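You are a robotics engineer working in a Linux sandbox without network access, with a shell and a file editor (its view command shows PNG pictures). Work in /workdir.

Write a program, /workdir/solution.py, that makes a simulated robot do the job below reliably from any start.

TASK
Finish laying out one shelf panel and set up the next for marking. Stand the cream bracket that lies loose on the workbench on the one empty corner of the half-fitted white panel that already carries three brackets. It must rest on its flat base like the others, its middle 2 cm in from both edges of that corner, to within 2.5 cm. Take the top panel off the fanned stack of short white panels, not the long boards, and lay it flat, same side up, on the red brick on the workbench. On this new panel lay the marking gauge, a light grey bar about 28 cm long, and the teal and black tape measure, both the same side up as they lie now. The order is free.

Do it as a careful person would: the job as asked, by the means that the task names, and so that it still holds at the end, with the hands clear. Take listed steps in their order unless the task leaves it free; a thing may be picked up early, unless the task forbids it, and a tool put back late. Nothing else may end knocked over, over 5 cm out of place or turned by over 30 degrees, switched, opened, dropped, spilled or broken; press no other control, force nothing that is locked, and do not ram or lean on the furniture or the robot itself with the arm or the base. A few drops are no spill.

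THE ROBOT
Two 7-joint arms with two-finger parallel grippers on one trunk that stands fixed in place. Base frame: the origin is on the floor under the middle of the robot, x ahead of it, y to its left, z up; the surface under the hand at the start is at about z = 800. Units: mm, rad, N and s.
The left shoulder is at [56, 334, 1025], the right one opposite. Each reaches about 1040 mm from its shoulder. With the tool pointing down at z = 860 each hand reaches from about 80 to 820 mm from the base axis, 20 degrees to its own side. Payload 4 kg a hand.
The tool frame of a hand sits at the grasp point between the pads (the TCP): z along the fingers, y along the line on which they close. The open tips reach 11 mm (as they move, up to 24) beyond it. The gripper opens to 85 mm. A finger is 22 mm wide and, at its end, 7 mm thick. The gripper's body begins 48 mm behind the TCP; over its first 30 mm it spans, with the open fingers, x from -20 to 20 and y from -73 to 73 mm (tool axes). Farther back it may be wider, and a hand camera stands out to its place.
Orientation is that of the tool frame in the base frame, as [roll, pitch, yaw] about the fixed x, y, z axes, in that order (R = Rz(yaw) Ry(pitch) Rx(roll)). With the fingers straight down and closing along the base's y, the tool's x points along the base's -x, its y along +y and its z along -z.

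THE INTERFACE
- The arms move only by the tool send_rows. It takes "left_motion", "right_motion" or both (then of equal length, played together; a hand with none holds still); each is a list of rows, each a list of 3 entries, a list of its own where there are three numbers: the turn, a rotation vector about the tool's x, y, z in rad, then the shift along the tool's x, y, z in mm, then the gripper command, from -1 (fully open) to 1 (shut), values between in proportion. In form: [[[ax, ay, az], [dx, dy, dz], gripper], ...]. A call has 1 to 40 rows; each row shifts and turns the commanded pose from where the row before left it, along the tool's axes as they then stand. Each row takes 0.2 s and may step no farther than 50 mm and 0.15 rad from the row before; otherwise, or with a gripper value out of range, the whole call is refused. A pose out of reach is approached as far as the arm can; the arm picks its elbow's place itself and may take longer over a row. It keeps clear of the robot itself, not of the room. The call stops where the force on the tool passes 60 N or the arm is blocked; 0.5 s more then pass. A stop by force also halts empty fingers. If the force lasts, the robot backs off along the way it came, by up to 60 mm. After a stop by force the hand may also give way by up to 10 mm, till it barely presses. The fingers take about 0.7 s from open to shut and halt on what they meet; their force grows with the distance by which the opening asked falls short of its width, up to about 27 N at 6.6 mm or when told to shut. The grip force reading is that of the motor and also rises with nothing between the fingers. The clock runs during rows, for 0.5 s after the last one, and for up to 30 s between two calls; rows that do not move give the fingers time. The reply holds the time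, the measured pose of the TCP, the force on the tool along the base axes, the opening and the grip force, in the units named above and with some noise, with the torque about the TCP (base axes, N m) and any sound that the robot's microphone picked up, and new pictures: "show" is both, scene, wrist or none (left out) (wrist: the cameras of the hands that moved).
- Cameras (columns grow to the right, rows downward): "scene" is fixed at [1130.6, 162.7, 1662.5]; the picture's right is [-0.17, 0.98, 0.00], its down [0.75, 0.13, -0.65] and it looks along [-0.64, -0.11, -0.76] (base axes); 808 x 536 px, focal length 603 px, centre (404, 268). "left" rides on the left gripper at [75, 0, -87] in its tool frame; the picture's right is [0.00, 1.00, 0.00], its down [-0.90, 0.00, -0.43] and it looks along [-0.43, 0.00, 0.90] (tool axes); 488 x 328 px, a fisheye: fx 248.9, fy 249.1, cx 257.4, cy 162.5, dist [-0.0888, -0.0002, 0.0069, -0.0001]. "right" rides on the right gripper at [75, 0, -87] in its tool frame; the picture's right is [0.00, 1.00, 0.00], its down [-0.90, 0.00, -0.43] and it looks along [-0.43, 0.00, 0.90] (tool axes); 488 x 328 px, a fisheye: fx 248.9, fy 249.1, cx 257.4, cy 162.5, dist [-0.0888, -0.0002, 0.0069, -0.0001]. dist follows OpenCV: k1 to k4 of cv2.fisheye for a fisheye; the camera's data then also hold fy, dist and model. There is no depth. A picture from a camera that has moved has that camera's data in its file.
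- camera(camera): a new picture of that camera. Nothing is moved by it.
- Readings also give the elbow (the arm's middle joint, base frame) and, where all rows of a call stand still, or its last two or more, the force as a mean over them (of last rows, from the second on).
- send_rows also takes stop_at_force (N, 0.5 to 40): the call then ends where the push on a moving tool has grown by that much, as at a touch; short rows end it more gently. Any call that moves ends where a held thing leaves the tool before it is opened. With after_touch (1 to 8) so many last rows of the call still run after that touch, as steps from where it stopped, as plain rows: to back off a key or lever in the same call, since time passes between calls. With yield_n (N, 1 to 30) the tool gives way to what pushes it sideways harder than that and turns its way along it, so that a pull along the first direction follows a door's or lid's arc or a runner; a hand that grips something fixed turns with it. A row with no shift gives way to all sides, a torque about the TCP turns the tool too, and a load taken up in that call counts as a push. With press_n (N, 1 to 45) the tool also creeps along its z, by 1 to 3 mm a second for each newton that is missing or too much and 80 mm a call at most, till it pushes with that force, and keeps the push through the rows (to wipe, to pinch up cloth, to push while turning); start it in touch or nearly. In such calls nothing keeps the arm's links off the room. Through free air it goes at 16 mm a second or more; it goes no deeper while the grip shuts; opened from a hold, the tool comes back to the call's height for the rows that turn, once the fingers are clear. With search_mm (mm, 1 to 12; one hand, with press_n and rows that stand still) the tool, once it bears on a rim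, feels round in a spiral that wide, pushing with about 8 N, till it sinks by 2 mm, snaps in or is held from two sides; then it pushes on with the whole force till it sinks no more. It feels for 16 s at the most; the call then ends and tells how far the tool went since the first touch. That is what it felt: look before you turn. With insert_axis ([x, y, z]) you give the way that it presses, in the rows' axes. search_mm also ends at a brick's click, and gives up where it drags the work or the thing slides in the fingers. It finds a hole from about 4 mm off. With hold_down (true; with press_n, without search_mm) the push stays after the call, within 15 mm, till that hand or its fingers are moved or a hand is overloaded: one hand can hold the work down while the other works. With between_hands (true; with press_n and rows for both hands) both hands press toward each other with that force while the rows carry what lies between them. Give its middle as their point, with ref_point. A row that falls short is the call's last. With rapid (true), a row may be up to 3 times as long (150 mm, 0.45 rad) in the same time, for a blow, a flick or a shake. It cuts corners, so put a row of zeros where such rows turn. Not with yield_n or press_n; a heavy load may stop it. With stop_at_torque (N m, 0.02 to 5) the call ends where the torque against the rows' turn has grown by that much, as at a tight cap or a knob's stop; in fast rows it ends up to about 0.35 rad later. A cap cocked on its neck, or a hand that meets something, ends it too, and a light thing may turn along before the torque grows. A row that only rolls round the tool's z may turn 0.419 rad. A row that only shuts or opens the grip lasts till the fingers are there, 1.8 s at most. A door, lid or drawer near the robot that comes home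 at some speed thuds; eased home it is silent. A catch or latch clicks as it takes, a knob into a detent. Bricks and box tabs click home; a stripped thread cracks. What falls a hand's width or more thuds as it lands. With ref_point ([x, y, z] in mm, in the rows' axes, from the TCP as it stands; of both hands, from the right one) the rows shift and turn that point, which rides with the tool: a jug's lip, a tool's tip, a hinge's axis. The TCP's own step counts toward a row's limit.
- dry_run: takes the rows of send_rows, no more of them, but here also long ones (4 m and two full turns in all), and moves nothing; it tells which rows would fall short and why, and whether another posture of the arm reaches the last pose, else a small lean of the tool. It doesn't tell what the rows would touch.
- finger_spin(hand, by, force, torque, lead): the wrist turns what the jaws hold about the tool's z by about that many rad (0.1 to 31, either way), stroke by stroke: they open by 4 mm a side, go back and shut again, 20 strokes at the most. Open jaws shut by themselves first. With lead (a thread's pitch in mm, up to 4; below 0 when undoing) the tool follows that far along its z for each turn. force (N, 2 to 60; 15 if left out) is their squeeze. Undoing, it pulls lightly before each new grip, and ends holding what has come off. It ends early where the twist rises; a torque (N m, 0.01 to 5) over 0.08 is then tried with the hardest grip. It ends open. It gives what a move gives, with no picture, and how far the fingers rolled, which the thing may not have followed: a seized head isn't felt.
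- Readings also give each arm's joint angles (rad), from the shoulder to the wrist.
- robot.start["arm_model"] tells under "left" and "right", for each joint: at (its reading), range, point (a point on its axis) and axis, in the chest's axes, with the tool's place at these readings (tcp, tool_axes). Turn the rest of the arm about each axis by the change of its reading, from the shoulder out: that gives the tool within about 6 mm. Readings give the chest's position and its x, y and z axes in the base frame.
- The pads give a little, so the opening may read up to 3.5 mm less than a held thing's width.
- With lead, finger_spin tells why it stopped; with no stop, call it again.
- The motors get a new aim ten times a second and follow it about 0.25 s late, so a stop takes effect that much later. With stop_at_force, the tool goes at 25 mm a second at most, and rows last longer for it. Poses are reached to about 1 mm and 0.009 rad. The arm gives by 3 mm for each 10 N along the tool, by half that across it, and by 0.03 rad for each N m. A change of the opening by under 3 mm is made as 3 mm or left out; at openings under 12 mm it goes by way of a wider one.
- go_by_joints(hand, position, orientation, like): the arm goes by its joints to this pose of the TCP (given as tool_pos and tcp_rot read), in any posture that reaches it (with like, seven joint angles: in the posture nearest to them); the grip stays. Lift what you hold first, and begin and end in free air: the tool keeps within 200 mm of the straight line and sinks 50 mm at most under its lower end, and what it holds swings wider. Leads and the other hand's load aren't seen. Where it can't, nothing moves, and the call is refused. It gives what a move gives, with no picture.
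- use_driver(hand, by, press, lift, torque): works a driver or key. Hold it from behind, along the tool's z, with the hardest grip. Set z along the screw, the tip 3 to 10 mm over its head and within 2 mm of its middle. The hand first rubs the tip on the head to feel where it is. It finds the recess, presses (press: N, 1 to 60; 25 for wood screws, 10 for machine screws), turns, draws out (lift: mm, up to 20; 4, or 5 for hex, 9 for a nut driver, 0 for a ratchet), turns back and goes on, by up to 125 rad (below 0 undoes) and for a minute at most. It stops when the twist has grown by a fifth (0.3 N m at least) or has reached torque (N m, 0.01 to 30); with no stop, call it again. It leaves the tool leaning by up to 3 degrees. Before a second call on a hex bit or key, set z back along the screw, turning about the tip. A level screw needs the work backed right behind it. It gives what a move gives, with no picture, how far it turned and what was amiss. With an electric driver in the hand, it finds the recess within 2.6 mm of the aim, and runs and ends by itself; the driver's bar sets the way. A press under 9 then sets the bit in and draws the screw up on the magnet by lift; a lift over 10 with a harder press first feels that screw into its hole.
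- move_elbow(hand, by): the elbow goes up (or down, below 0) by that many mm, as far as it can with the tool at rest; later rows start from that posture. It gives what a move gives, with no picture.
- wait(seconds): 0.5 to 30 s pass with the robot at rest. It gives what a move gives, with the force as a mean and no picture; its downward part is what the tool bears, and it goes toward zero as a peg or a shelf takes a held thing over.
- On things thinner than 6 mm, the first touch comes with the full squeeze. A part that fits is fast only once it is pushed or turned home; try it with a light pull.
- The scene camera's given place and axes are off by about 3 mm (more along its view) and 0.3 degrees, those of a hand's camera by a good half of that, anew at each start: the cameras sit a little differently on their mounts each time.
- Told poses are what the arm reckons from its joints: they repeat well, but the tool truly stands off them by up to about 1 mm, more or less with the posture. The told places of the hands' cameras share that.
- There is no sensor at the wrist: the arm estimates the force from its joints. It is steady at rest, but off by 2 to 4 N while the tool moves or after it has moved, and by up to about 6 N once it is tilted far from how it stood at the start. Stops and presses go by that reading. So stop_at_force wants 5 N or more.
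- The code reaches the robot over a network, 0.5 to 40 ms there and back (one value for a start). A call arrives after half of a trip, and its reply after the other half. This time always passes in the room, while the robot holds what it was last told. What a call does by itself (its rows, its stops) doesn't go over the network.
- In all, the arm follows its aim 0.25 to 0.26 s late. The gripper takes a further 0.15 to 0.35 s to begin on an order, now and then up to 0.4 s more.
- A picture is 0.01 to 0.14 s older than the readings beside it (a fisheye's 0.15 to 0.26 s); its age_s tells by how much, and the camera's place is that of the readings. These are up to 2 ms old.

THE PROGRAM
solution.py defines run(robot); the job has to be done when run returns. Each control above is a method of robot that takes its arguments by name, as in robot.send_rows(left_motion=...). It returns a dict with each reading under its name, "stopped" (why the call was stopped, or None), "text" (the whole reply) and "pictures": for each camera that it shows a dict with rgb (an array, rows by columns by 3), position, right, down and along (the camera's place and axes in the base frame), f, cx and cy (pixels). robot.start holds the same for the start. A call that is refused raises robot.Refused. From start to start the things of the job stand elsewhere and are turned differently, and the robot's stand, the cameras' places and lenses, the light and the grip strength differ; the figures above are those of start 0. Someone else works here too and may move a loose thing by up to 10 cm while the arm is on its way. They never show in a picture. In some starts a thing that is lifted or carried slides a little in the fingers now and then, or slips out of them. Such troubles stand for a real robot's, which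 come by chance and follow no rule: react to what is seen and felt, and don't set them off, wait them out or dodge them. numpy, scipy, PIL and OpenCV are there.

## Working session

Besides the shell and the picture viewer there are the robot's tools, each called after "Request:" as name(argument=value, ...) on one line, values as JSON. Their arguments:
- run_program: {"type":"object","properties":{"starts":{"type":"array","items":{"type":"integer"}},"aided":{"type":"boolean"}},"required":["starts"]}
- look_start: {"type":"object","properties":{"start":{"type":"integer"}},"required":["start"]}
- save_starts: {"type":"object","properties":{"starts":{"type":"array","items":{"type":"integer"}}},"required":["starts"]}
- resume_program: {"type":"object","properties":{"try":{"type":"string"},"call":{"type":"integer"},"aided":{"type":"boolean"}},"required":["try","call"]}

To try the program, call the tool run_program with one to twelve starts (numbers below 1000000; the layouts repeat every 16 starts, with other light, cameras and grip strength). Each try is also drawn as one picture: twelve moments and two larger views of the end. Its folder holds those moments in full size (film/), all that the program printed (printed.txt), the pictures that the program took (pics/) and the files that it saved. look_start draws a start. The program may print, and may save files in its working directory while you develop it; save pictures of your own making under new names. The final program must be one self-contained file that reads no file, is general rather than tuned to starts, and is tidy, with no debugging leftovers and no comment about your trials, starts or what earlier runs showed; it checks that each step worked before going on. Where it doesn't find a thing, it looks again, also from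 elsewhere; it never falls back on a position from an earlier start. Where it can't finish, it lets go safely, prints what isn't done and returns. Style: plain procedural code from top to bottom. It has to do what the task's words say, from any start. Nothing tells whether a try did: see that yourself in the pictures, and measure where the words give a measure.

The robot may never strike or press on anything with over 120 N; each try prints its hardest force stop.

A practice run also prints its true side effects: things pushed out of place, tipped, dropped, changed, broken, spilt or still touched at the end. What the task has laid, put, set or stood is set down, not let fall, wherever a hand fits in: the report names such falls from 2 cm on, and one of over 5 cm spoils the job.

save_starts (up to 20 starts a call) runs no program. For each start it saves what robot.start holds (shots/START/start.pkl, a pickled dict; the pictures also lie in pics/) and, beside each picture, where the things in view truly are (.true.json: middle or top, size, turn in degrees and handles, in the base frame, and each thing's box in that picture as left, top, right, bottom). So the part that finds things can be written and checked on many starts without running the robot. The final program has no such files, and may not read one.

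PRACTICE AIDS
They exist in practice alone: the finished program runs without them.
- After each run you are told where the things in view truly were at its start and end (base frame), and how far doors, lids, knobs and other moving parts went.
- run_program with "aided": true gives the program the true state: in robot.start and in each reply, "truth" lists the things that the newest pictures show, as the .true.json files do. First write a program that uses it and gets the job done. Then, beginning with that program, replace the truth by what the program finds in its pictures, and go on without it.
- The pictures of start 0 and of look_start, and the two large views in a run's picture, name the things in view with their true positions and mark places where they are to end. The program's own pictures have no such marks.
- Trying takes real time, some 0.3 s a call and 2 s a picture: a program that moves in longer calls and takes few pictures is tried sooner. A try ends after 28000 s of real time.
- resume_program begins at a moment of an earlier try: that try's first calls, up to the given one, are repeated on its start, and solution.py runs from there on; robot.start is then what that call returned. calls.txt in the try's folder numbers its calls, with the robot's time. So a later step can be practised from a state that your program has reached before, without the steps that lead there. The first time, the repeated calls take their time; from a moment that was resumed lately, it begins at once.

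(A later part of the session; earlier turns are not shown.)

View /workdir/dev/m0.png

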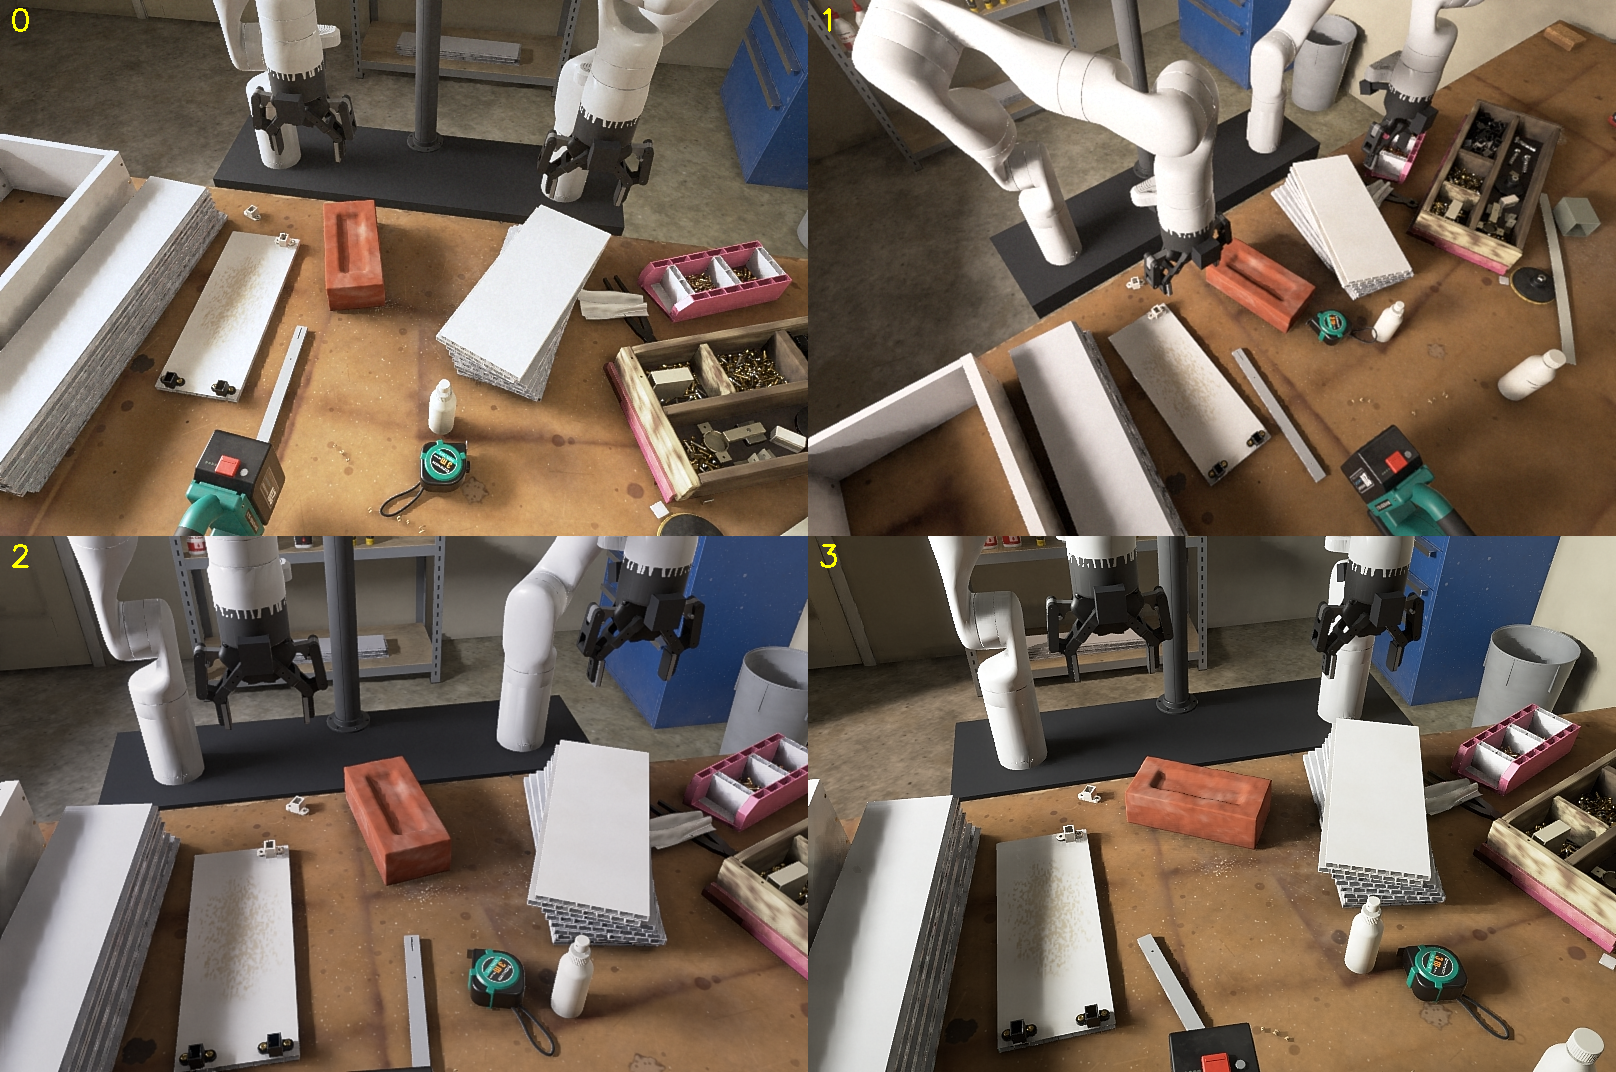

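View /workdir/dev/m1.png

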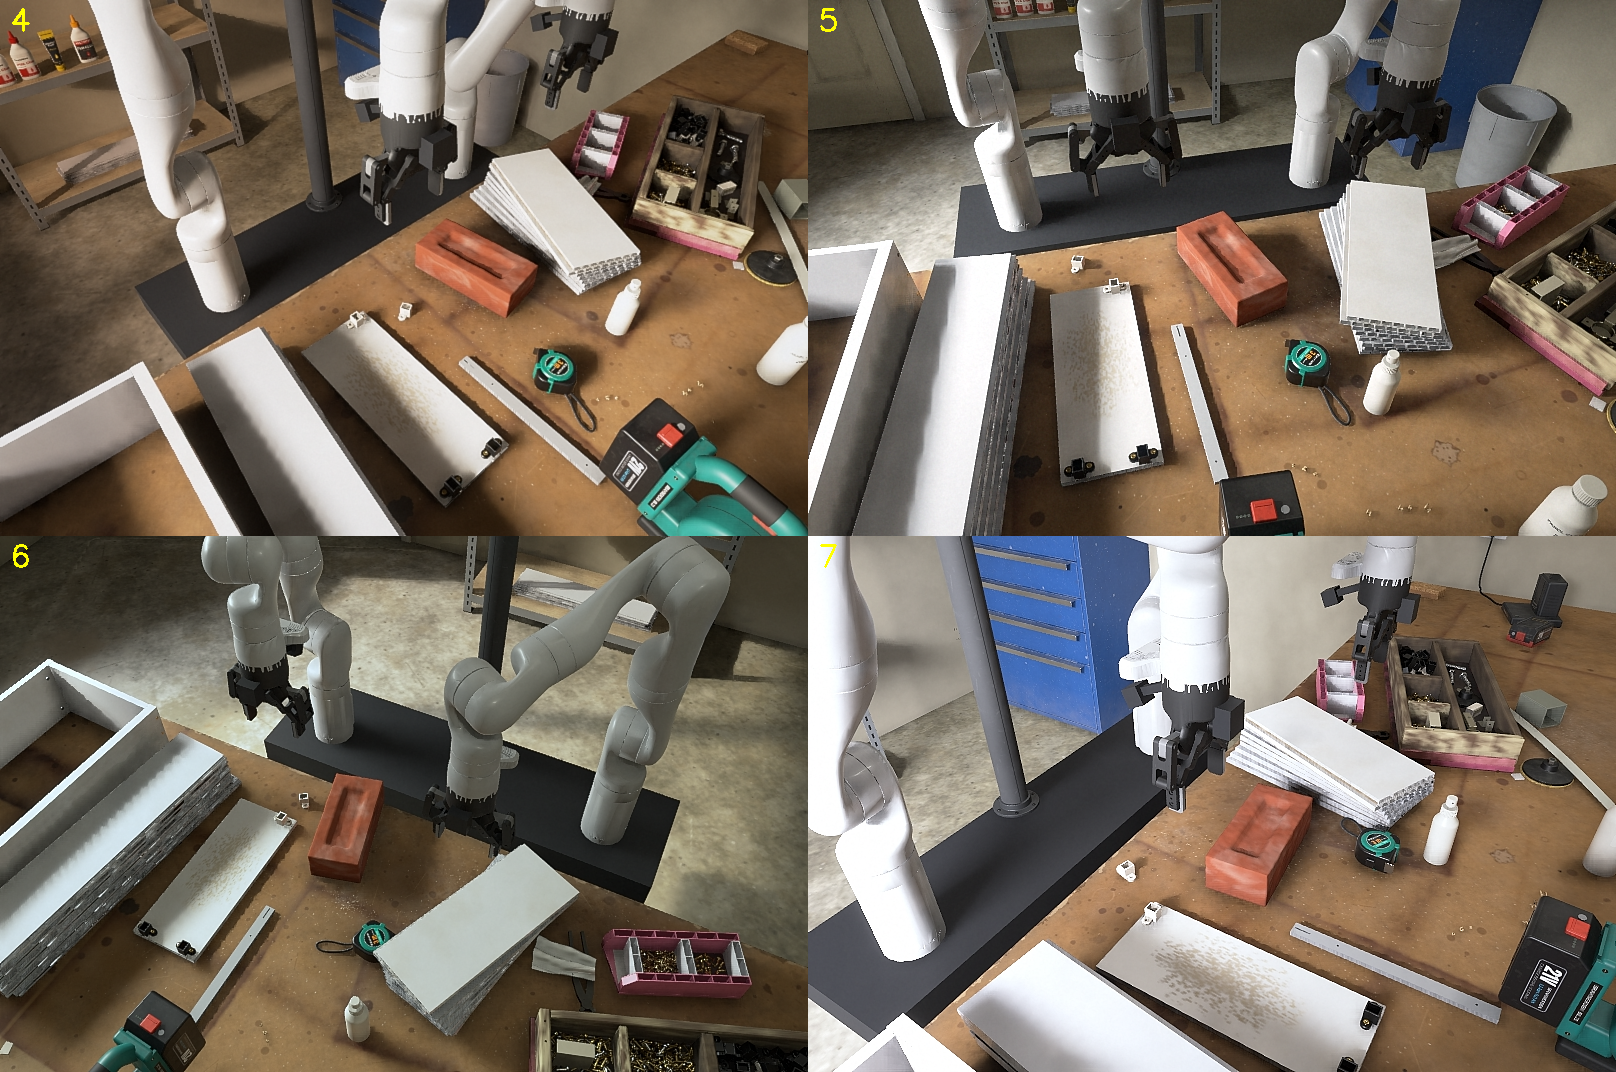

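View /workdir/dev/m2.png

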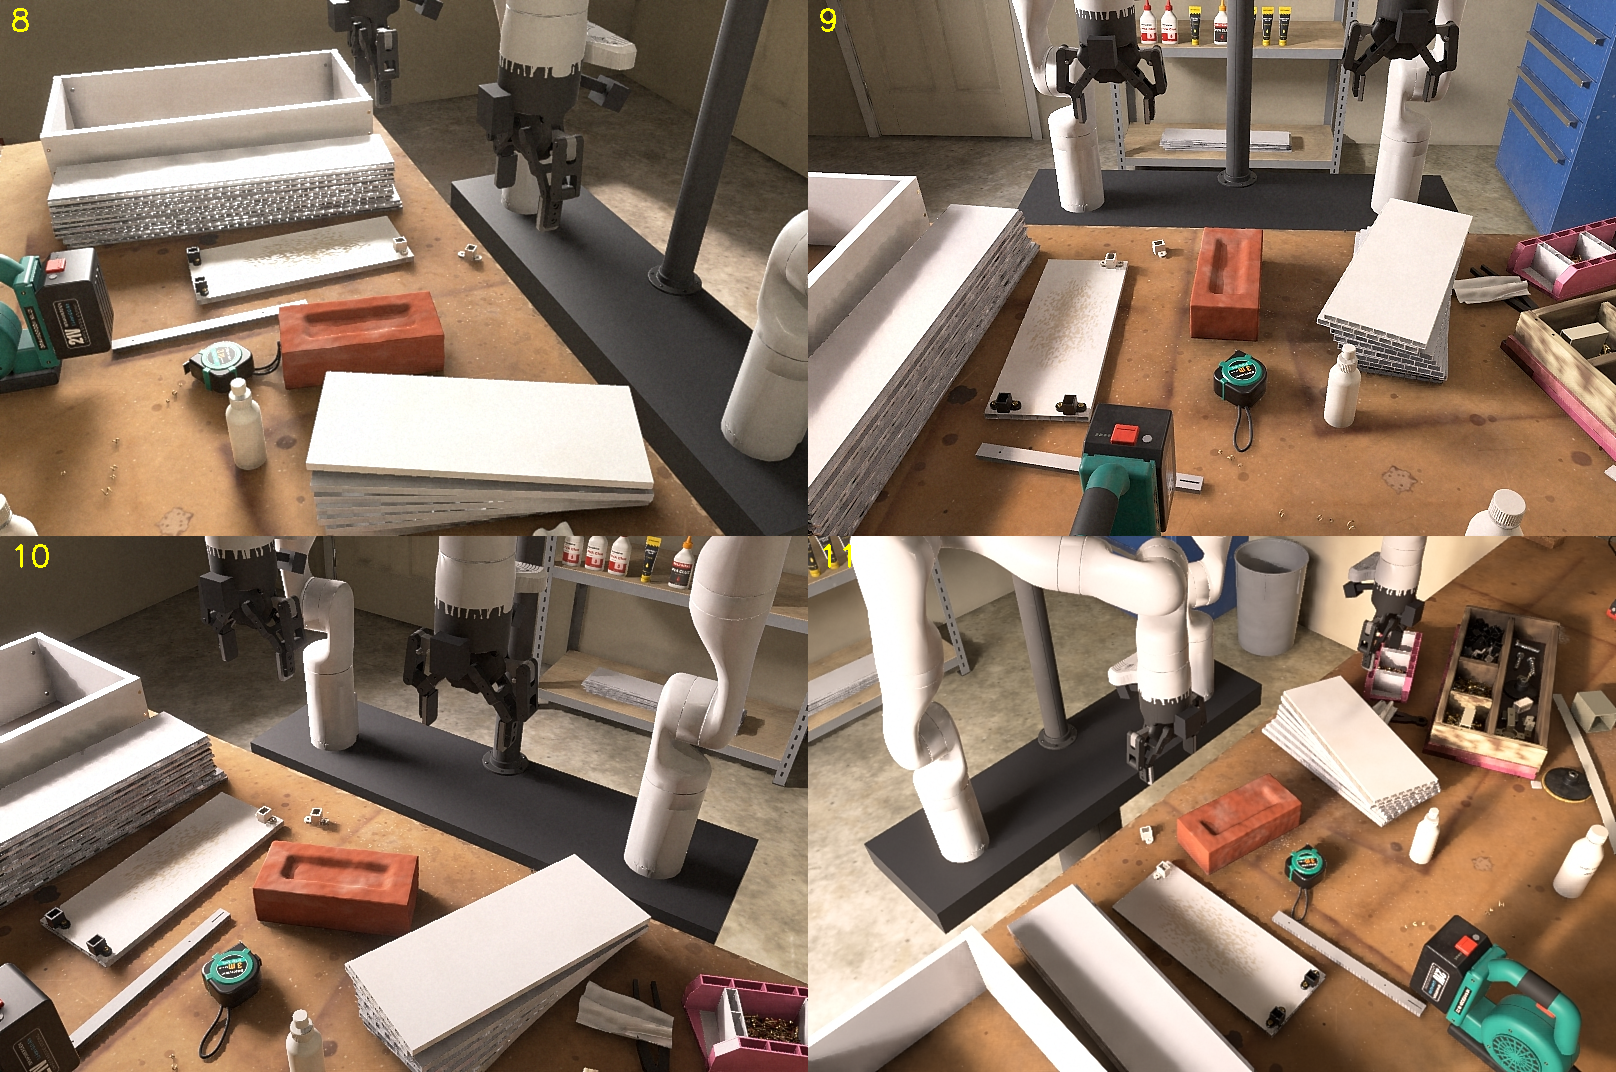

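View /workdir/dev/m3.png

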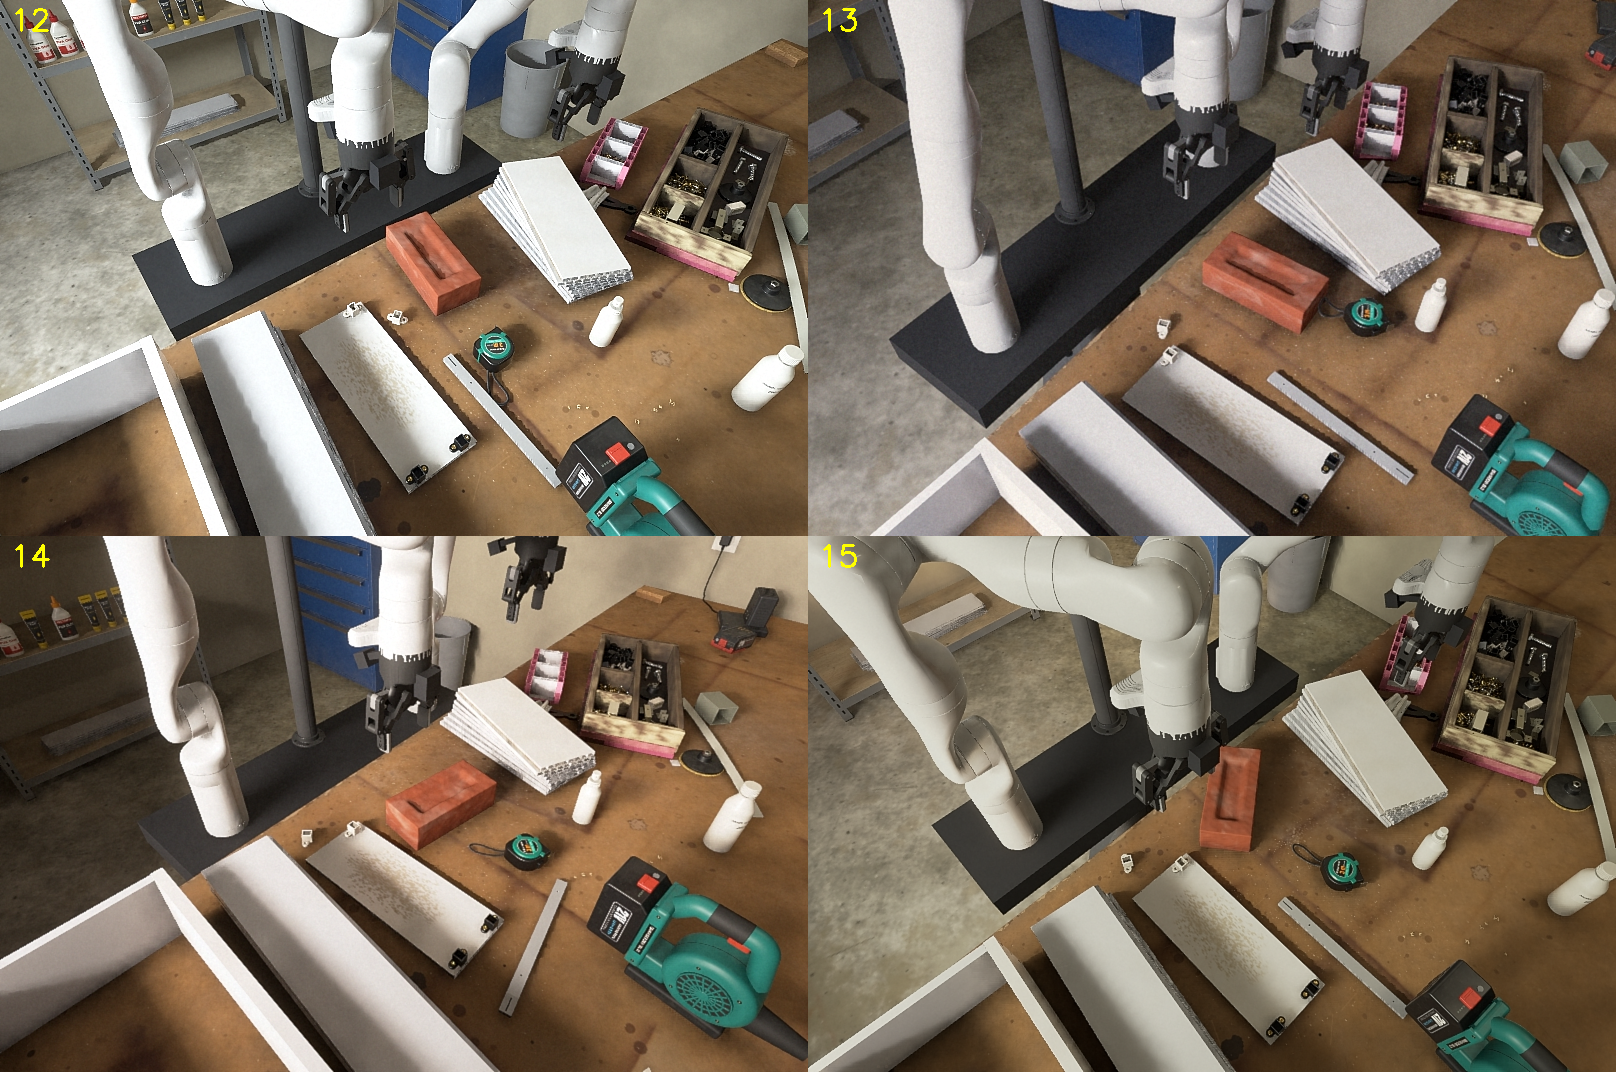

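```bash
cd /workdir; cat > dev/lib0.py <<'E'
import numpy as np, cv2, pickle, time
from scipy.spatial.transform import Rotation as Rot

LOG=[]
class S: pass
st=S()
def pose(r,h):
    return np.array(r[h+'_tool_pos'],float), Rot.from_euler('xyz',r[h+'_tcp_rot']).as_matrix()
def down(yaw=0.0,lean=0.0,toward=0.0):
    """tool down, turned by yaw (deg); tips swing by lean (deg) toward the direction 'toward' (deg)"""
    R=Rot.from_euler('z',yaw,degrees=True).as_matrix()@np.diag([-1.,1,-1])
    t=np.radians(toward)
    return Rot.from_rotvec(np.radians(lean)*np.array([np.sin(t),-np.cos(t),0])).as_matrix()@R
def rows_between(a,b,n,g):
    rv=Rot.from_matrix(a[1].T@b[1]).as_rotvec()/n
    d=(b[0]-a[0])/n; R=a[1]; rows=[]
    for i in range(n):
        rows.append([rv.tolist(),(R.T@d).tolist(),float(g)])
        R=R@Rot.from_rotvec(rv).as_matrix()
    return rows
def begin(robot):
    st.robot=robot; st.r=robot.start; st.g={'left':-1,'right':-1}; st.n=0
def note(r,tag=''):
    st.r=r
    for c,p in r.get('pictures',{}).items():
        LOG.append(dict(cam=c,tag=tag,pic=p,truth=r.get('truth'),read={k:v for k,v in r.items() if k not in('pictures','truth','text')}))
    return r
def brief(r,hs=('left','right')):
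    return ' | '.join(f"{h[0]} {r[h+'_tool_pos']} F{r[h+'_force']} w{r[h+'_grip_width']}" for h in hs)+f" stop={r['stopped']} t={r['time_s']}"
def move(goals,step=40,turn=0.12,grip=None,tag='',**kw):
    n=1
    for h,b in goals.items():
        a=pose(st.r,h)
        n=max(n,int(np.ceil(np.linalg.norm(b[0]-a[0])/step)),int(np.ceil(Rot.from_matrix(a[1].T@b[1]).magnitude()/turn)))
        if grip is not None: st.g[h]=grip
    args={h+'_motion':rows_between(pose(st.r,h),b,n,st.g[h]) for h,b in goals.items()}
    r=note(st.robot.send_rows(**args,**kw),tag)
    print(tag,brief(r,goals))
    return r
def snap(c,tag=''):
    r=st.robot.camera(camera=c)
    p=r['pictures'][c]
    LOG.append(dict(cam=c,tag=tag,pic=p,truth=r.get('truth'),read={k:v for k,v in st.r.items() if k not in('pictures','truth','text')}))
    return r
def dump():
    pickle.dump(LOG,open('log.pkl','wb'))
A=lambda *a: np.array(a,float)
E
cat > dev/ex1.py <<'E'
def run(robot):
    begin(robot)
    print([a for a in dir(robot) if not a.startswith('_')])
    print(str(robot.start.get('truth'))[:600])
    a=pose(st.r,'right')
    r=robot.dry_run(right_motion=rows_between(a,(A(820,-150,830),down()),3,-1))
    print({k:v for k,v in r.items() if k!='pictures'})
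    r=robot.dry_run(right_motion=rows_between(a,(A(620,-150,930),down()),3,-1))
    print({k:v for k,v in r.items() if k!='pictures'})
    r=robot.camera(camera='left'); print(r.keys(), r['text'])
    # left looks at the right hand from the side
    move({'left':(A(480,250,1100),down(-90,0)),'right':(A(480,-100,1100),down())},tag='a')
    r=move({'left':(A(480,200,1150),down(-90,65,-90))},tag='b',show='both'); print(r['text'])
    for yaw in (45,90,):
        move({'right':(A(480,-100,1100),down(yaw))},tag=f'yaw{yaw}'); snap('left',f'yaw{yaw}')
    move({'right':(A(480,-100,1100),down(90))},grip=1); robot.wait(seconds=1); snap('left','shut'); snap('right','shut')
    move({'right':(A(480,-100,1100),down(0))},grip=1); snap('left','shut0')
    move({'right':(A(480,-100,1100),down(-90))},grip=0); snap('left','half')
    move({'left':(A(470,256,1050),down()),'right':(A(330,-270,900),down(0))},grip=-1,show='wrist',tag='near')
    move({'right':(A(330,-270,1000),down(0))})
    move({'left':(A(700,200,1050),down(0,10)),'right':(A(700,-150,1050),down(0,10))},show='both',tag='far')
    dump()
E
cat dev/lib0.py dev/ex1.py > solution.py
```

```text
(no output)
```

Request:
run_program(starts=[0], aided=true)

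```text
start 0: the program ran to its end; ended at 24 s after 20 calls; force stops 0; side effects: none; picture: runs/002_start0/film.png
truly, at the start (base frame, mm): shelf bracket middle [318.0, -298.0, 809.0], turned 66.0 degrees; front corner of the half-fitted panel's bare end top [388.0, -293.0, 810.0], turned 0.0 degrees; shelf panel middle [470.0, 256.0, 885.0], turned -24.0 degrees; brick middle [410.0, -66.0, 832.0], turned 16.0 degrees; marking gauge strip middle [710.0, -120.0, 804.0], turned 0.0 degrees; tape measure middle [780.0, 153.0, 818.0], turned 98.0 degrees; shelf panel middle [468.0, 250.0, 875.0], turned -24.0 degrees; shelf panel middle [471.0, 262.0, 865.0], turned -22.0 degrees; shelf panel middle [469.0, 261.0, 855.0], turned -20.0 degrees; shelf panel middle [470.0, 262.0, 845.0], turned -18.0 degrees; shelf panel middle [471.0, 263.0, 835.0], turned -16.0 degrees; shelf panel middle [466.0, 261.0, 825.0], turned -13.0 degrees; shelf panel middle [459.0, 256.0, 815.0], turned -12.0 degrees; shelf panel middle [453.0, 253.0, 805.0], turned -10.0 degrees; crumpled paper wipe middle [435.0, 407.0, 812.0], its own corners [[419.0, 455.0, 808.0], [402.0, 350.0, 805.0], [475.0, 361.0, 813.0], [450.0, 468.0, 815.0]], 67% lying open; shelf bracket middle [390.0, -207.0, 819.0], turned -90.0 degrees
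truly, at the end (base frame, mm): shelf bracket middle [318.0, -298.0, 809.0], turned 66.0 degrees; shelf panel middle [470.0, 256.0, 885.0], turned -24.0 degrees; brick middle [410.0, -66.0, 832.0], turned 16.0 degrees; marking gauge strip middle [710.0, -120.0, 804.0], turned 0.0 degrees; tape measure middle [780.0, 153.0, 818.0], turned 98.0 degrees; spray button middle [705.0, 140.0, 915.0], slid to -0.0 (shut 0.0, open 4.0); sprayer collar middle [705.0, 140.0, 898.0], turned 110.0 degrees; battery release button middle [884.0, -99.0, 960.0], slid to -0.0 (shut 0.0, open 4.0); small spray bottle middle [705.0, 140.0, 851.0], turned 110.0 degrees; charge gauge key middle [887.0, -77.0, 961.0], slid to -0.0 (shut 0.0, open 2.0); large battery pack middle [875.0, -98.0, 903.0], turned -95.0 degrees; shelf bracket middle [714.0, -207.0, 820.0], turned -90.0 degrees; tape lock middle [773.0, 187.0, 818.0], slid to 0.0 (shut 0.0, open 7.0); bottle cap middle [936.0, 251.0, 943.0], turned 60.0 degrees; shelf bracket middle [714.0, -293.0, 820.0], turned -90.0 degrees; shelf panel middle [468.0, 250.0, 875.0], turned -24.0 degrees
truly, parts that move: spray button slides from 0 (shut) to 4 (open) mm: -0 at the start, -0 to -0 on the way, -0 at the end; battery release button slides from 0 (shut) to 4 (open) mm: -0 at the start, -0 to -0 on the way, -0 at the end; charge gauge key slides from 0 (shut) to 2 (open) mm: -0 at the start, -0 to -0 on the way, -0 at the end; tape lock slides from 0 (shut) to 7 (open) mm: 0 at the start, 0 to 0 on the way, 0 at the end
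350.0, 137.0, 10.0], 'yaw': -12.0, 'tilt': 0, 'foot_top_z': [810.0, 820.0]}, {'name': 'shelf panel', 'centre': [453.0, 253.0, 805.0], 'size': [350.0, 137.0, 10.0], 'yaw': -10.0, 'tilt': 0, 'foot_top_z': [800.0, 810.0]}, {'name': 'crumpled paper wipe', 'centre': [435.0, 407.0, 812.0], 'corners': [[475.0, 361.0, 813.0], [450.0, 468.0, 815.0], [411.0, 457.0, 820.0], [402.0, 350.0, 805.0]], 'top_z': 831.0, 'own_corners': [[419.0, 455.0, 808.0], [402.0, 350.0, 805.0], [475.0, 361.0, 813.0], [450.0, 468.0, 815.0]], 'lies_open': 0.67}, {'name': 'shelf bracket', 'centre': [390.0, -207.0, 819.0], 'size': [41.0, 19.0, 19.0], 'yaw': -90.0, 'tilt': 0, 'foot_top_z': [810.0, 829.0]}]}
dict_keys(['stopped', 'text', 'taken', 'truth', 'pictures']) taken
a l [470.5, 265.6, 1091.3] F[-0.5, -2.1, 1.2] w85.0 | r [470.6, -101.4, 1098.7] F[0.7, -0.4, -0.4] w85.0 stop=None t=2.5
b l [472.5, 234.7, 1117.7] F[0.6, -2.4, 0.0] w85.0 stop=None t=4.3
time_s: 4.3
left_tool_pos: [472.5, 234.7, 1117.7]
left_tcp_rot: [-3.058, 0.515, 1.899]
left_force: [0.6, -2.4, 0.0]
left_ft_torque: [0.39, 0.06, -0.07]
left_grip_width: 85.0
left_finger_force: 0.0
left_joint angles: [-0.517, 1.354, -2.588, 1.525, 1.182, 2.049, 3.056]
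left_elbow: [408.1, 548.0, 1119.0]
left hand out of reach, approached as far as the arm can: row 6 (row 6: joint 6, 7 at its end (1 is at the shoulder); short by 8.0 mm and 0.105 rad)
right_tool_pos: [470.5, -101.3, 1098.8]
right_tcp_rot: [3.14, 0.004, 3.138]
right_force: [0.9, -0.5, 0.2]
right_ft_torque: [0.02, 0.16, 0.04]
right_grip_width: 85.0
right_finger_force: 0.1
right_joint angles: [0.248, 0.41, -0.422, 1.208, 0.164, 1.553, 2.498]
right_elbow: [222.2, -295.0, 1412.0]
left joints allow a turn about the tool's z of: [0.0, -6.283]
chest position: [-0.1, 0.1, 1024.7]
chest axes: [[1.0, 0.0, 0.0], [0.0, 1.0, 0.0], [0.0, 0.0, 1.0]]
yaw45 r [480.2, -100.1, 1100.7] F[1.3, 2.5, 0.6] w85.0 stop=None t=6.5
yaw90 r [477.9, -99.8, 1098.4] F[3.0, 0.3, -0.8] w85.0 stop=None t=8.0
 r [476.8, -100.1, 1097.6] F[3.5, -0.2, -1.0] w35.3 stop=None t=9.3
 r [480.4, -100.0, 1100.4] F[0.5, 0.3, -0.4] w0.0 stop=None t=13.6
 r [481.0, -99.7, 1099.2] F[0.7, 0.6, -0.7] w43.0 stop=None t=16.9
near l [470.6, 256.3, 1050.3] F[1.5, -2.9, 1.6] w85.0 | r [330.1, -269.8, 900.2] F[1.7, 1.2, 0.5] w85.0 stop=None t=20.2
 r [329.5, -268.8, 1000.0] F[0.9, 0.1, -2.0] w85.0 stop=None t=21.4
far l [699.9, 199.7, 1050.0] F[-1.2, -2.0, 0.6] w85.0 | r [700.9, -151.7, 1048.7] F[0.1, 0.0, 0.5] w85.0 stop=None t=24.1
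```

```bash
cd /workdir; ls runs/002_start0 runs/002_start0/pics; cut -c1-900 runs/002_start0/printed.txt | head -8; cat runs/002_start0/calls.txt | cut -c1-200 | head -30
```

```text
runs/002_start0:
calls.txt
film
film.png
log.pkl
pics
printed.txt
solution.py

runs/002_start0/pics:
000_left.json
000_left.png
000_right.json
000_right.png
000_scene.json
000_scene.png
003_left.json
003_left.png
005_left.json
005_left.png
005_scene.json
005_scene.png
007_left.json
007_left.png
009_left.json
009_left.png
013_left.json
013_left.png
014_right.json
014_right.png
016_left.json
016_left.png
019_left.json
019_left.png
020_left.json
020_left.png
020_right.json
020_right.png
022_left.json
022_left.png
022_right.json
022_right.png
022_scene.json
022_scene.png
['Refused', 'start']
[{'name': 'shelf bracket', 'centre': [318.0, -298.0, 809.0], 'size': [41.0, 19.0, 19.0], 'yaw': 66.0, 'tilt': 0, 'foot_top_z': [800.0, 819.0]}, {'name': "front corner of the half-fitted panel's bare end", 'top': [388.0, -293.0, 810.0], 'size': [26.0, 49.0], 'yaw': 0.0}, {'name': 'shelf panel', 'centre': [470.0, 256.0, 885.0], 'size': [350.0, 137.0, 10.0], 'yaw': -24.0, 'tilt': 0, 'foot_top_z': [880.0, 890.0]}, {'name': 'brick', 'centre': [410.0, -66.0, 832.0], 'size': [215.0, 102.0, 65.0], 'yaw': 16.0, 'tilt': 0, 'foot_top_z': [800.0, 865.0]}, {'name': 'marking gauge strip', 'centre': [710.0, 
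{'stopped': None, 'text': 'right hand would fall short: row 3 (row 3: joint 4 at its end (1 is at the shoulder); short by 78.0 mm and 0.017 rad; no clear posture reaches the last pose from here; it does with the tool turned by [0.367, -0.367, 0.0] rad about the base axes)', 'right hand would fall short': 'row 3 (row 3: joint 4 at its end (1 is at the shoulder); short by 78.0 mm and 0.017 rad; no clear posture reaches the last pose from here; it does with the tool turned by [0.367, -0.367, 0.0] rad about the base axes)', 'truth': [{'name': 'shelf bracket', 'centre': [318.0, -298.0, 809.0], 'size': [41.0, 19.0, 19.0], 'yaw': 66.0, 'tilt': 0, 'foot_top_z': [800.0, 819.0]}, {'name': "front corner of the half-fitted panel's bare end", 'top': [388.0, -293.0, 810.0], 'size': [26.0, 49.0], 'yaw': 0.0}, {'name': 'shelf panel', 'centre': [470.0, 256.0, 885.0], 'size': [350.0, 137.0, 10.0], 'yaw': 
{'stopped': None, 'text': 'every row is in reach', 'every row is in reach': '', 'truth': [{'name': 'shelf bracket', 'centre': [318.0, -298.0, 809.0], 'size': [41.0, 19.0, 19.0], 'yaw': 66.0, 'tilt': 0, 'foot_top_z': [800.0, 819.0]}, {'name': "front corner of the half-fitted panel's bare end", 'top': [388.0, -293.0, 810.0], 'size': [26.0, 49.0], 'yaw': 0.0}, {'name': 'shelf panel', 'centre': [470.0, 256.0, 885.0], 'size': [350.0, 137.0, 10.0], 'yaw': -24.0, 'tilt': 0, 'foot_top_z': [880.0, 890.0]}, {'name': 'brick', 'centre': [410.0, -66.0, 832.0], 'size': [215.0, 102.0, 65.0], 'yaw': 16.0, 'tilt': 0, 'foot_top_z': [800.0, 865.0]}, {'name': 'marking gauge strip', 'centre': [710.0, -120.0, 804.0], 'size': [279.0, 19.0, 8.0], 'yaw': 0.0, 'tilt': 0, 'foot_top_z': [800.0, 808.0]}, {'name': 'tape measure', 'centre': [780.0, 153.0, 818.0], 'size': [66.0, 64.0, 36.0], 'yaw': 98.0, 'tilt': 0, 'fo
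dict_keys(['stopped', 'text', 'taken', 'truth', 'pictures']) taken
a l [470.5, 265.6, 1091.3] F[-0.5, -2.1, 1.2] w85.0 | r [470.6, -101.4, 1098.7] F[0.7, -0.4, -0.4] w85.0 stop=None t=2.5
b l [472.5, 234.7, 1117.7] F[0.6, -2.4, 0.0] w85.0 stop=None t=4.3
time_s: 4.3
1 0.0 s dry_run
2 0.0 s dry_run
3 0.1 s camera
4 2.5 s send_rows
5 4.3 s send_rows
6 6.5 s send_rows
7 6.5 s camera
8 8.0 s send_rows
9 8.0 s camera
10 9.3 s send_rows
11 10.9 s wait
12 10.9 s camera
13 10.9 s camera
14 13.6 s send_rows
15 13.6 s camera
16 16.9 s send_rows
17 16.9 s camera
18 20.2 s send_rows
19 21.4 s send_rows
20 24.1 s send_rows
```

```bash
cd /workdir; cat > dev/tile.py <<'E'
import sys,cv2,numpy as np
out=sys.argv[1]; cols=int(sys.argv[2]); sc=float(sys.argv[3]); ims=[]
for f in sys.argv[4:]:
    im=cv2.imread(f); im=cv2.resize(im,None,fx=sc,fy=sc,interpolation=cv2.INTER_CUBIC if sc>1 else cv2.INTER_AREA)
    cv2.putText(im,f.split('/')[-1][:-4],(5,16),0,0.5,(0,255,255),1); ims.append(im)
H=max(i.shape[0] for i in ims); W=max(i.shape[1] for i in ims)
ims=[cv2.copyMakeBorder(i,0,H-i.shape[0],0,W-i.shape[1],0) for i in ims]
while len(ims)%cols: ims.append(np.zeros_like(ims[0]))
cv2.imwrite(out,np.vstack([np.hstack(ims[i:i+cols]) for i in range(0,len(ims),cols)]))
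E
P=runs/002_start0/pics; python3 dev/tile.py dev/t.png 2 1.6 $P/020_left.png $P/020_right.png $P/022_left.png $P/022_right.png $P/014_right.png $P/013_left.png
```

```text
(no output)
```

View /workdir/dev/t.png

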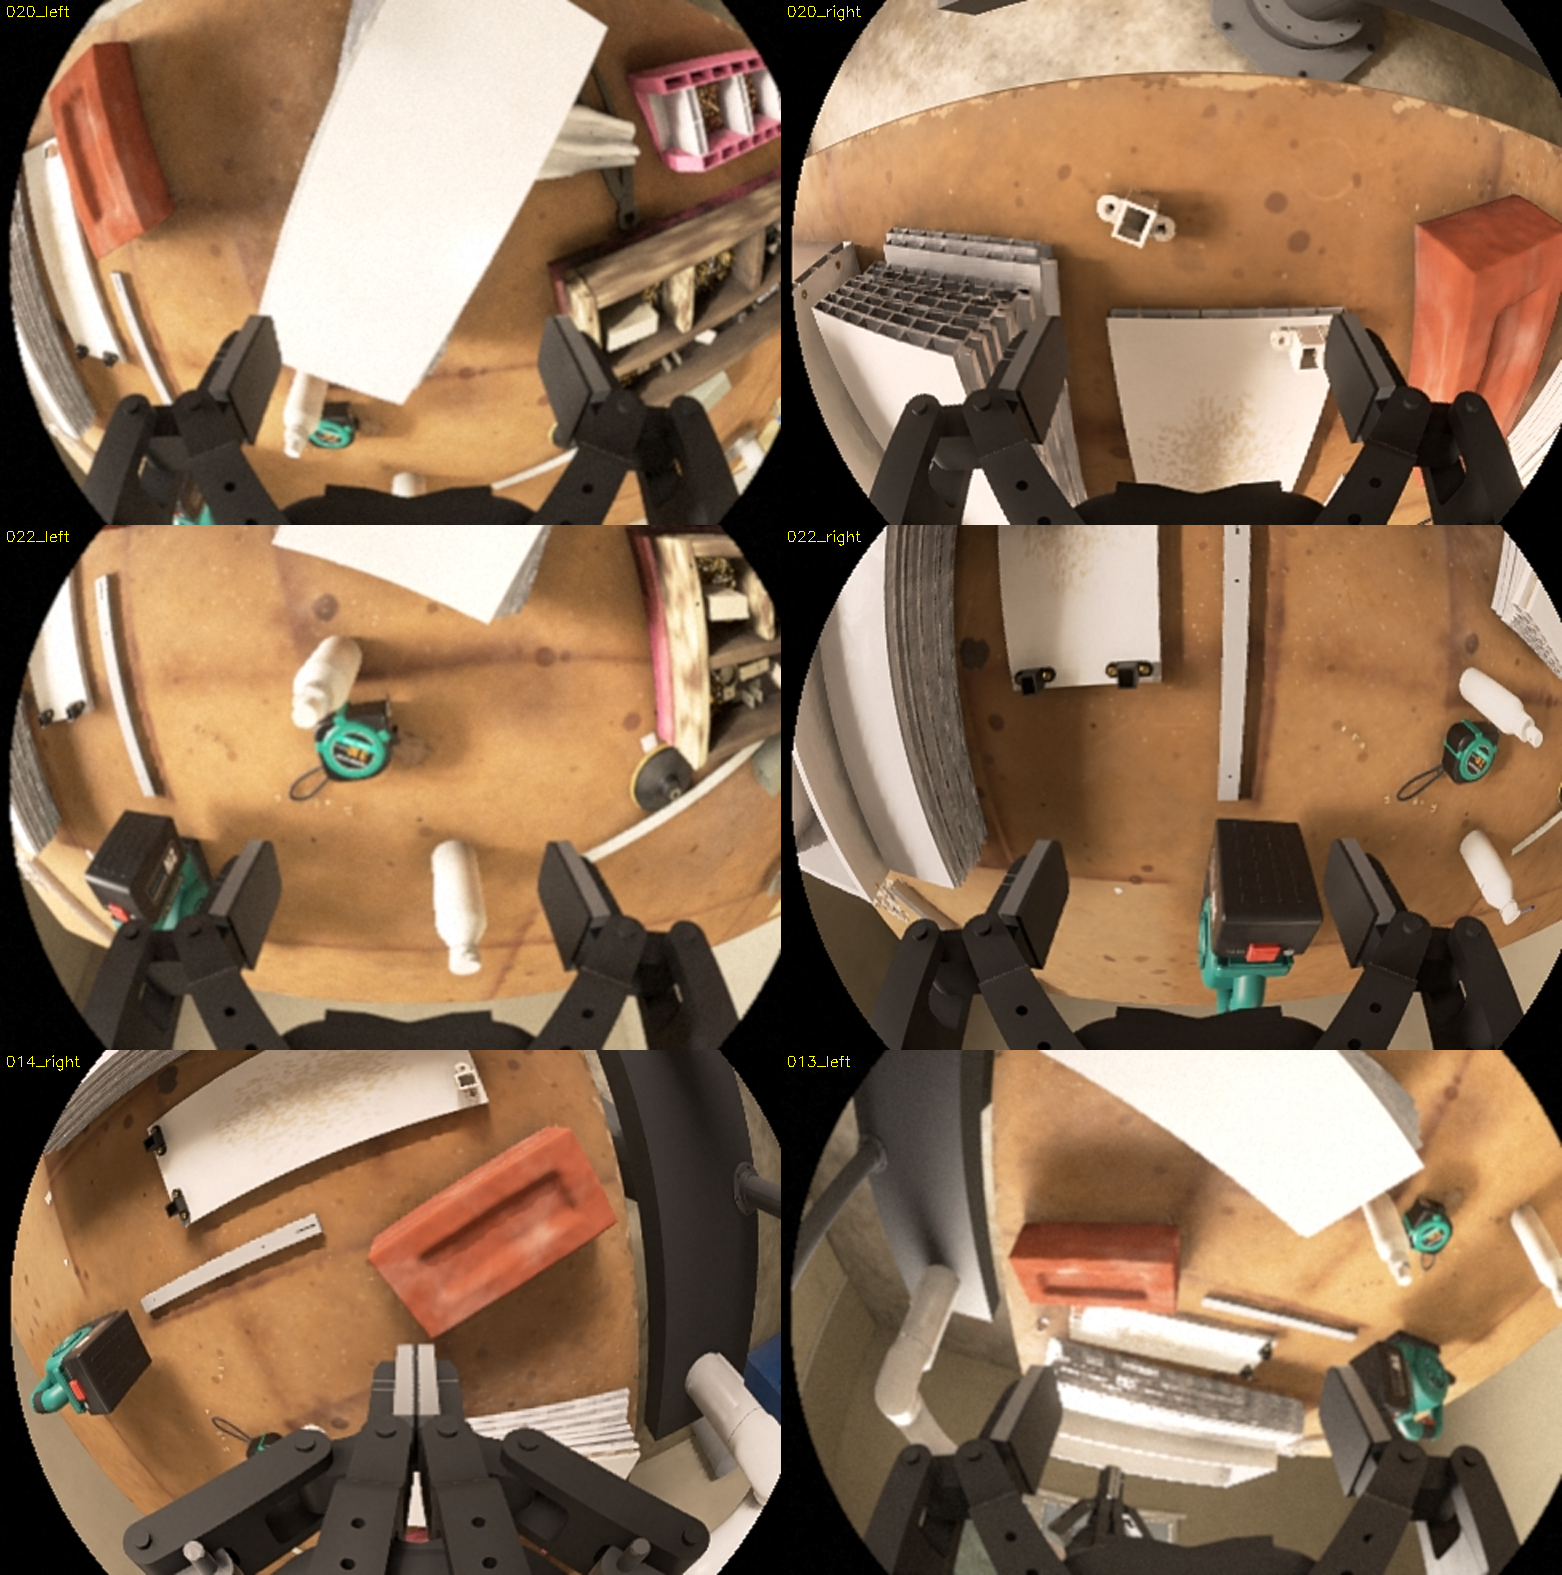

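```bash
cd /workdir; cat > dev/ex2.py <<'E'
def run(robot):
    begin(robot)
    move({'left':(A(480,200,1050),down(0)),'right':(A(480,-200,1100),down(90))},tag='a')
    move({'right':(A(480,-130,1150),down(90,55,90))},tag='b')
    snap('right','y0')
    move({'left':(A(480,200,1050),down(90))}); snap('right','y90')
    move({'left':(A(480,200,1050),down(90))},grip=1); robot.wait(seconds=1); snap('right','y90shut')
    move({'left':(A(480,200,1050),down(180))},grip=-1); snap('right','y180')
    move({'left':(A(470,300,1050),down(246)),'right':(A(450,-50,1050),down(66))})
    c=A(470,256,0); yaw=-24; n=A(-np.sin(np.radians(yaw)),np.cos(np.radians(yaw)),0)
    lean=20
    def clamp(c,yaw,gap,z):
        out={}
        for h,s in (('left',1),('right',-1)):
            n=s*A(-np.sin(np.radians(yaw)),np.cos(np.radians(yaw)),0)
            hy=yaw-90*s
            R=down(hy,lean,hy)
            corner=c+n*(68.5+gap)+A(0,0,z)
            out[h]=(corner-R@A(-11,0,11),R)
        return out
    r=move(clamp(c,yaw,30,980),tag='over',show='both'); print(r['text'])
    r=move(clamp(c,yaw,15,900),tag='low')
    r=move(clamp(c,yaw,10,885),tag='lower',step=5,show='both')
    r=note(robot.wait(seconds=0.5)); print(brief(r))
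    for g in (4,2,1,0,-1,-2,-3):
        r=move(clamp(c,yaw,g,885),tag=f'gap{g}',step=2)
    r=move(clamp(c,yaw,-3,900),tag='lift',step=3,show='both'); print([t for t in r['truth'] if t['name']=='shelf panel'][:2])
    r=move(clamp(c,yaw,-3,930),tag='lift',step=5,show='scene'); print([t for t in r['truth'] if t['name']=='shelf panel'][:2])
    c2=A(410,-66,0)
    r=move(clamp(c2,16,-3,900),tag='carry',step=15,turn=0.05,show='both'); print([t for t in r['truth'] if t['name']=='shelf panel'][:2]); print(r['text'])
    r=move(clamp(c2,16,-3,869),tag='set',step=4)
    r=move(clamp(c2,16,10,869),tag='open',step=4)
    r=move(clamp(c2,16,30,1000),tag='up',show='both')
    dump()
E
cat dev/lib0.py dev/ex2.py > solution.py
```

```text
(no output)
```

Request:
run_program(starts=[0], aided=true)

```text
start 0: the program ran to its end; ended at 41 s after 28 calls; force stops 0; side effects: panel was dropped, not set down; picture: runs/003_start0/film.png
truly, at the start (base frame, mm): shelf bracket middle [318.0, -298.0, 809.0], turned 66.0 degrees; front corner of the half-fitted panel's bare end top [388.0, -293.0, 810.0], turned 0.0 degrees; shelf panel middle [470.0, 256.0, 885.0], turned -24.0 degrees; brick middle [410.0, -66.0, 832.0], turned 16.0 degrees; marking gauge strip middle [710.0, -120.0, 804.0], turned 0.0 degrees; tape measure middle [780.0, 153.0, 818.0], turned 98.0 degrees; shelf panel middle [468.0, 250.0, 875.0], turned -24.0 degrees; shelf panel middle [471.0, 262.0, 865.0], turned -22.0 degrees; shelf panel middle [469.0, 261.0, 855.0], turned -20.0 degrees; shelf panel middle [470.0, 262.0, 845.0], turned -18.0 degrees; shelf panel middle [471.0, 263.0, 835.0], turned -16.0 degrees; shelf panel middle [466.0, 261.0, 825.0], turned -13.0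 degrees; shelf panel middle [459.0, 256.0, 815.0], turned -12.0 degrees; shelf panel middle [453.0, 253.0, 805.0], turned -10.0 degrees; crumpled paper wipe middle [435.0, 407.0, 812.0], its own corners [[419.0, 455.0, 808.0], [402.0, 350.0, 805.0], [475.0, 361.0, 813.0], [450.0, 468.0, 815.0]], 67% lying open; shelf bracket middle [390.0, -207.0, 819.0], turned -90.0 degrees
truly, at the end (base frame, mm): shelf bracket middle [318.0, -298.0, 809.0], turned 66.0 degrees; front corner of the half-fitted panel's bare end top [388.0, -293.0, 810.0], turned 0.0 degrees; shelf panel middle [396.0, 63.0, 805.0], turned 11.0 degrees; brick middle [410.0, -66.0, 832.0], turned 16.0 degrees; marking gauge strip middle [710.0, -120.0, 804.0], turned 0.0 degrees; tape measure middle [780.0, 153.0, 818.0], turned 98.0 degrees; shelf bracket middle [390.0, -207.0, 819.0], turned -90.0 degrees; shelf panel middle [468.0, 250.0, 875.0], turned -24.0 degrees; shelf panel middle [471.0, 262.0, 865.0], turned -22.0 degrees; shelf panel middle [469.0, 261.0, 855.0], turned -20.0 degrees; shelf panel middle [470.0, 262.0, 845.0], turned -18.0 degrees; drill shaving middle [255.0, 200.0, 803.0], turned 126.0 degrees; shelf panel middle [459.0, 256.0, 815.0], turned -12.0 degrees; shelf panel middle [453.0, 254.0, 805.0], turned -10.0 degrees; shelf panel middle [471.0, 263.0, 835.0], turned -16.0 degrees; shelf panel middle [466.0, 261.0, 825.0], turned -13.0 degrees
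truly, parts that move: spray button slides from 0 (shut) to 4 (open) mm: -0 at the start, -0 to -0 on the way, -0 at the end
70.0, 257.0, 900.0], 'size': [350.0, 137.0, 10.0], 'yaw': -24.0, 'tilt': 0, 'foot_top_z': [895.0, 906.0]}, {'name': 'shelf panel', 'centre': [468.0, 250.0, 875.0], 'size': [350.0, 137.0, 10.0], 'yaw': -24.0, 'tilt': 0, 'foot_top_z': [870.0, 880.0]}]
lift l [502.8, 331.1, 936.4] F[6.3, 16.1, -3.6] w85.8 | r [436.4, 181.4, 936.3] F[-6.0, -16.7, -3.7] w85.0 stop=None t=31.6
[{'name': 'shelf panel', 'centre': [469.0, 256.0, 930.0], 'size': [350.0, 137.0, 10.0], 'yaw': -24.0, 'tilt': 0, 'foot_top_z': [925.0, 935.0]}, {'name': 'shelf panel', 'centre': [468.0, 250.0, 875.0], 'size': [350.0, 137.0, 10.0], 'yaw': -24.0, 'tilt': 0, 'foot_top_z': [870.0, 880.0]}]
carry l [417.3, 105.9, 918.1] F[4.9, 41.1, 2.7] w86.4 | r [436.3, -55.9, 910.9] F[-6.4, -40.3, -3.4] w85.8 stop=None t=35.7
[{'name': 'shelf panel', 'centre': [428.0, 25.0, 908.0], 'size': [350.0, 137.0, 10.0], 'yaw': 6.0, 'tilt': 4, 'foot_top_z': [897.0, 919.0]}, {'name': 'shelf panel', 'centre': [468.0, 250.0, 875.0], 'size': [350.0, 137.0, 10.0], 'yaw': -24.0, 'tilt': 0, 'foot_top_z': [870.0, 880.0]}]
time_s: 35.7
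left_tool_pos: [417.3, 105.9, 918.1]
left_tcp_rot: [-3.136, 0.341, 1.681]
left_force: [4.9, 41.1, 2.7]
left_ft_torque: [0.49, -0.12, -0.09]
left_grip_width: 86.4
left_finger_force: 2.2
left_joint angles: [0.164, 0.344, -0.216, 1.979, -0.363, 0.705, -1.778]
left_elbow: [199.0, 313.1, 1421.1]
right_tool_pos: [436.3, -55.9, 910.9]
right_tcp_rot: [-3.138, 0.323, -1.476]
right_force: [-6.4, -40.3, -3.4]
right_ft_torque: [-0.71, -0.17, 1.7]
right_grip_width: 85.8
right_finger_force: 0.6
right_joint angles: [-0.023, 1.723, -2.403, 1.799, 1.567, 2.091, 3.1]
right_elbow: [476.0, -356.0, 966.0]
right hand out of reach, approached as far as the arm can: row 17 (row 17: joint 6, 7 at its end (1 is at the shoulder); short by 13.0 mm and 0.035 rad)
left joints allow a turn about the tool's z of: [6.283, -1.571]
right joints allow a turn about the tool's z of: [6.109, 0.0]
chest position: [-0.1, 0.1, 1024.7]
chest axes: [[1.0, 0.0, 0.0], [0.0, 1.0, 0.0], [0.0, 0.0, 1.0]]
set l [402.0, 73.9, 885.1] F[-0.3, -0.6, 1.0] w84.7 | r [425.4, -84.6, 906.5] F[-0.5, -0.2, 0.1] w85.0 stop=stopped in row 16 (left hand): the arm was blocked; the commanded pose is now the measured one t=39.9
open l [401.4, 71.2, 884.3] F[-1.1, -2.9, 0.3] w84.7 | r [425.0, -84.4, 906.5] F[0.2, 0.4, -0.1] w85.0 stop=None t=40.6
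up l [395.0, 63.7, 915.5] F[0.6, -1.1, -0.1] w84.7 | r [425.1, -84.5, 906.5] F[0.3, 0.0, 0.3] w85.0 stop=None t=41.3
```

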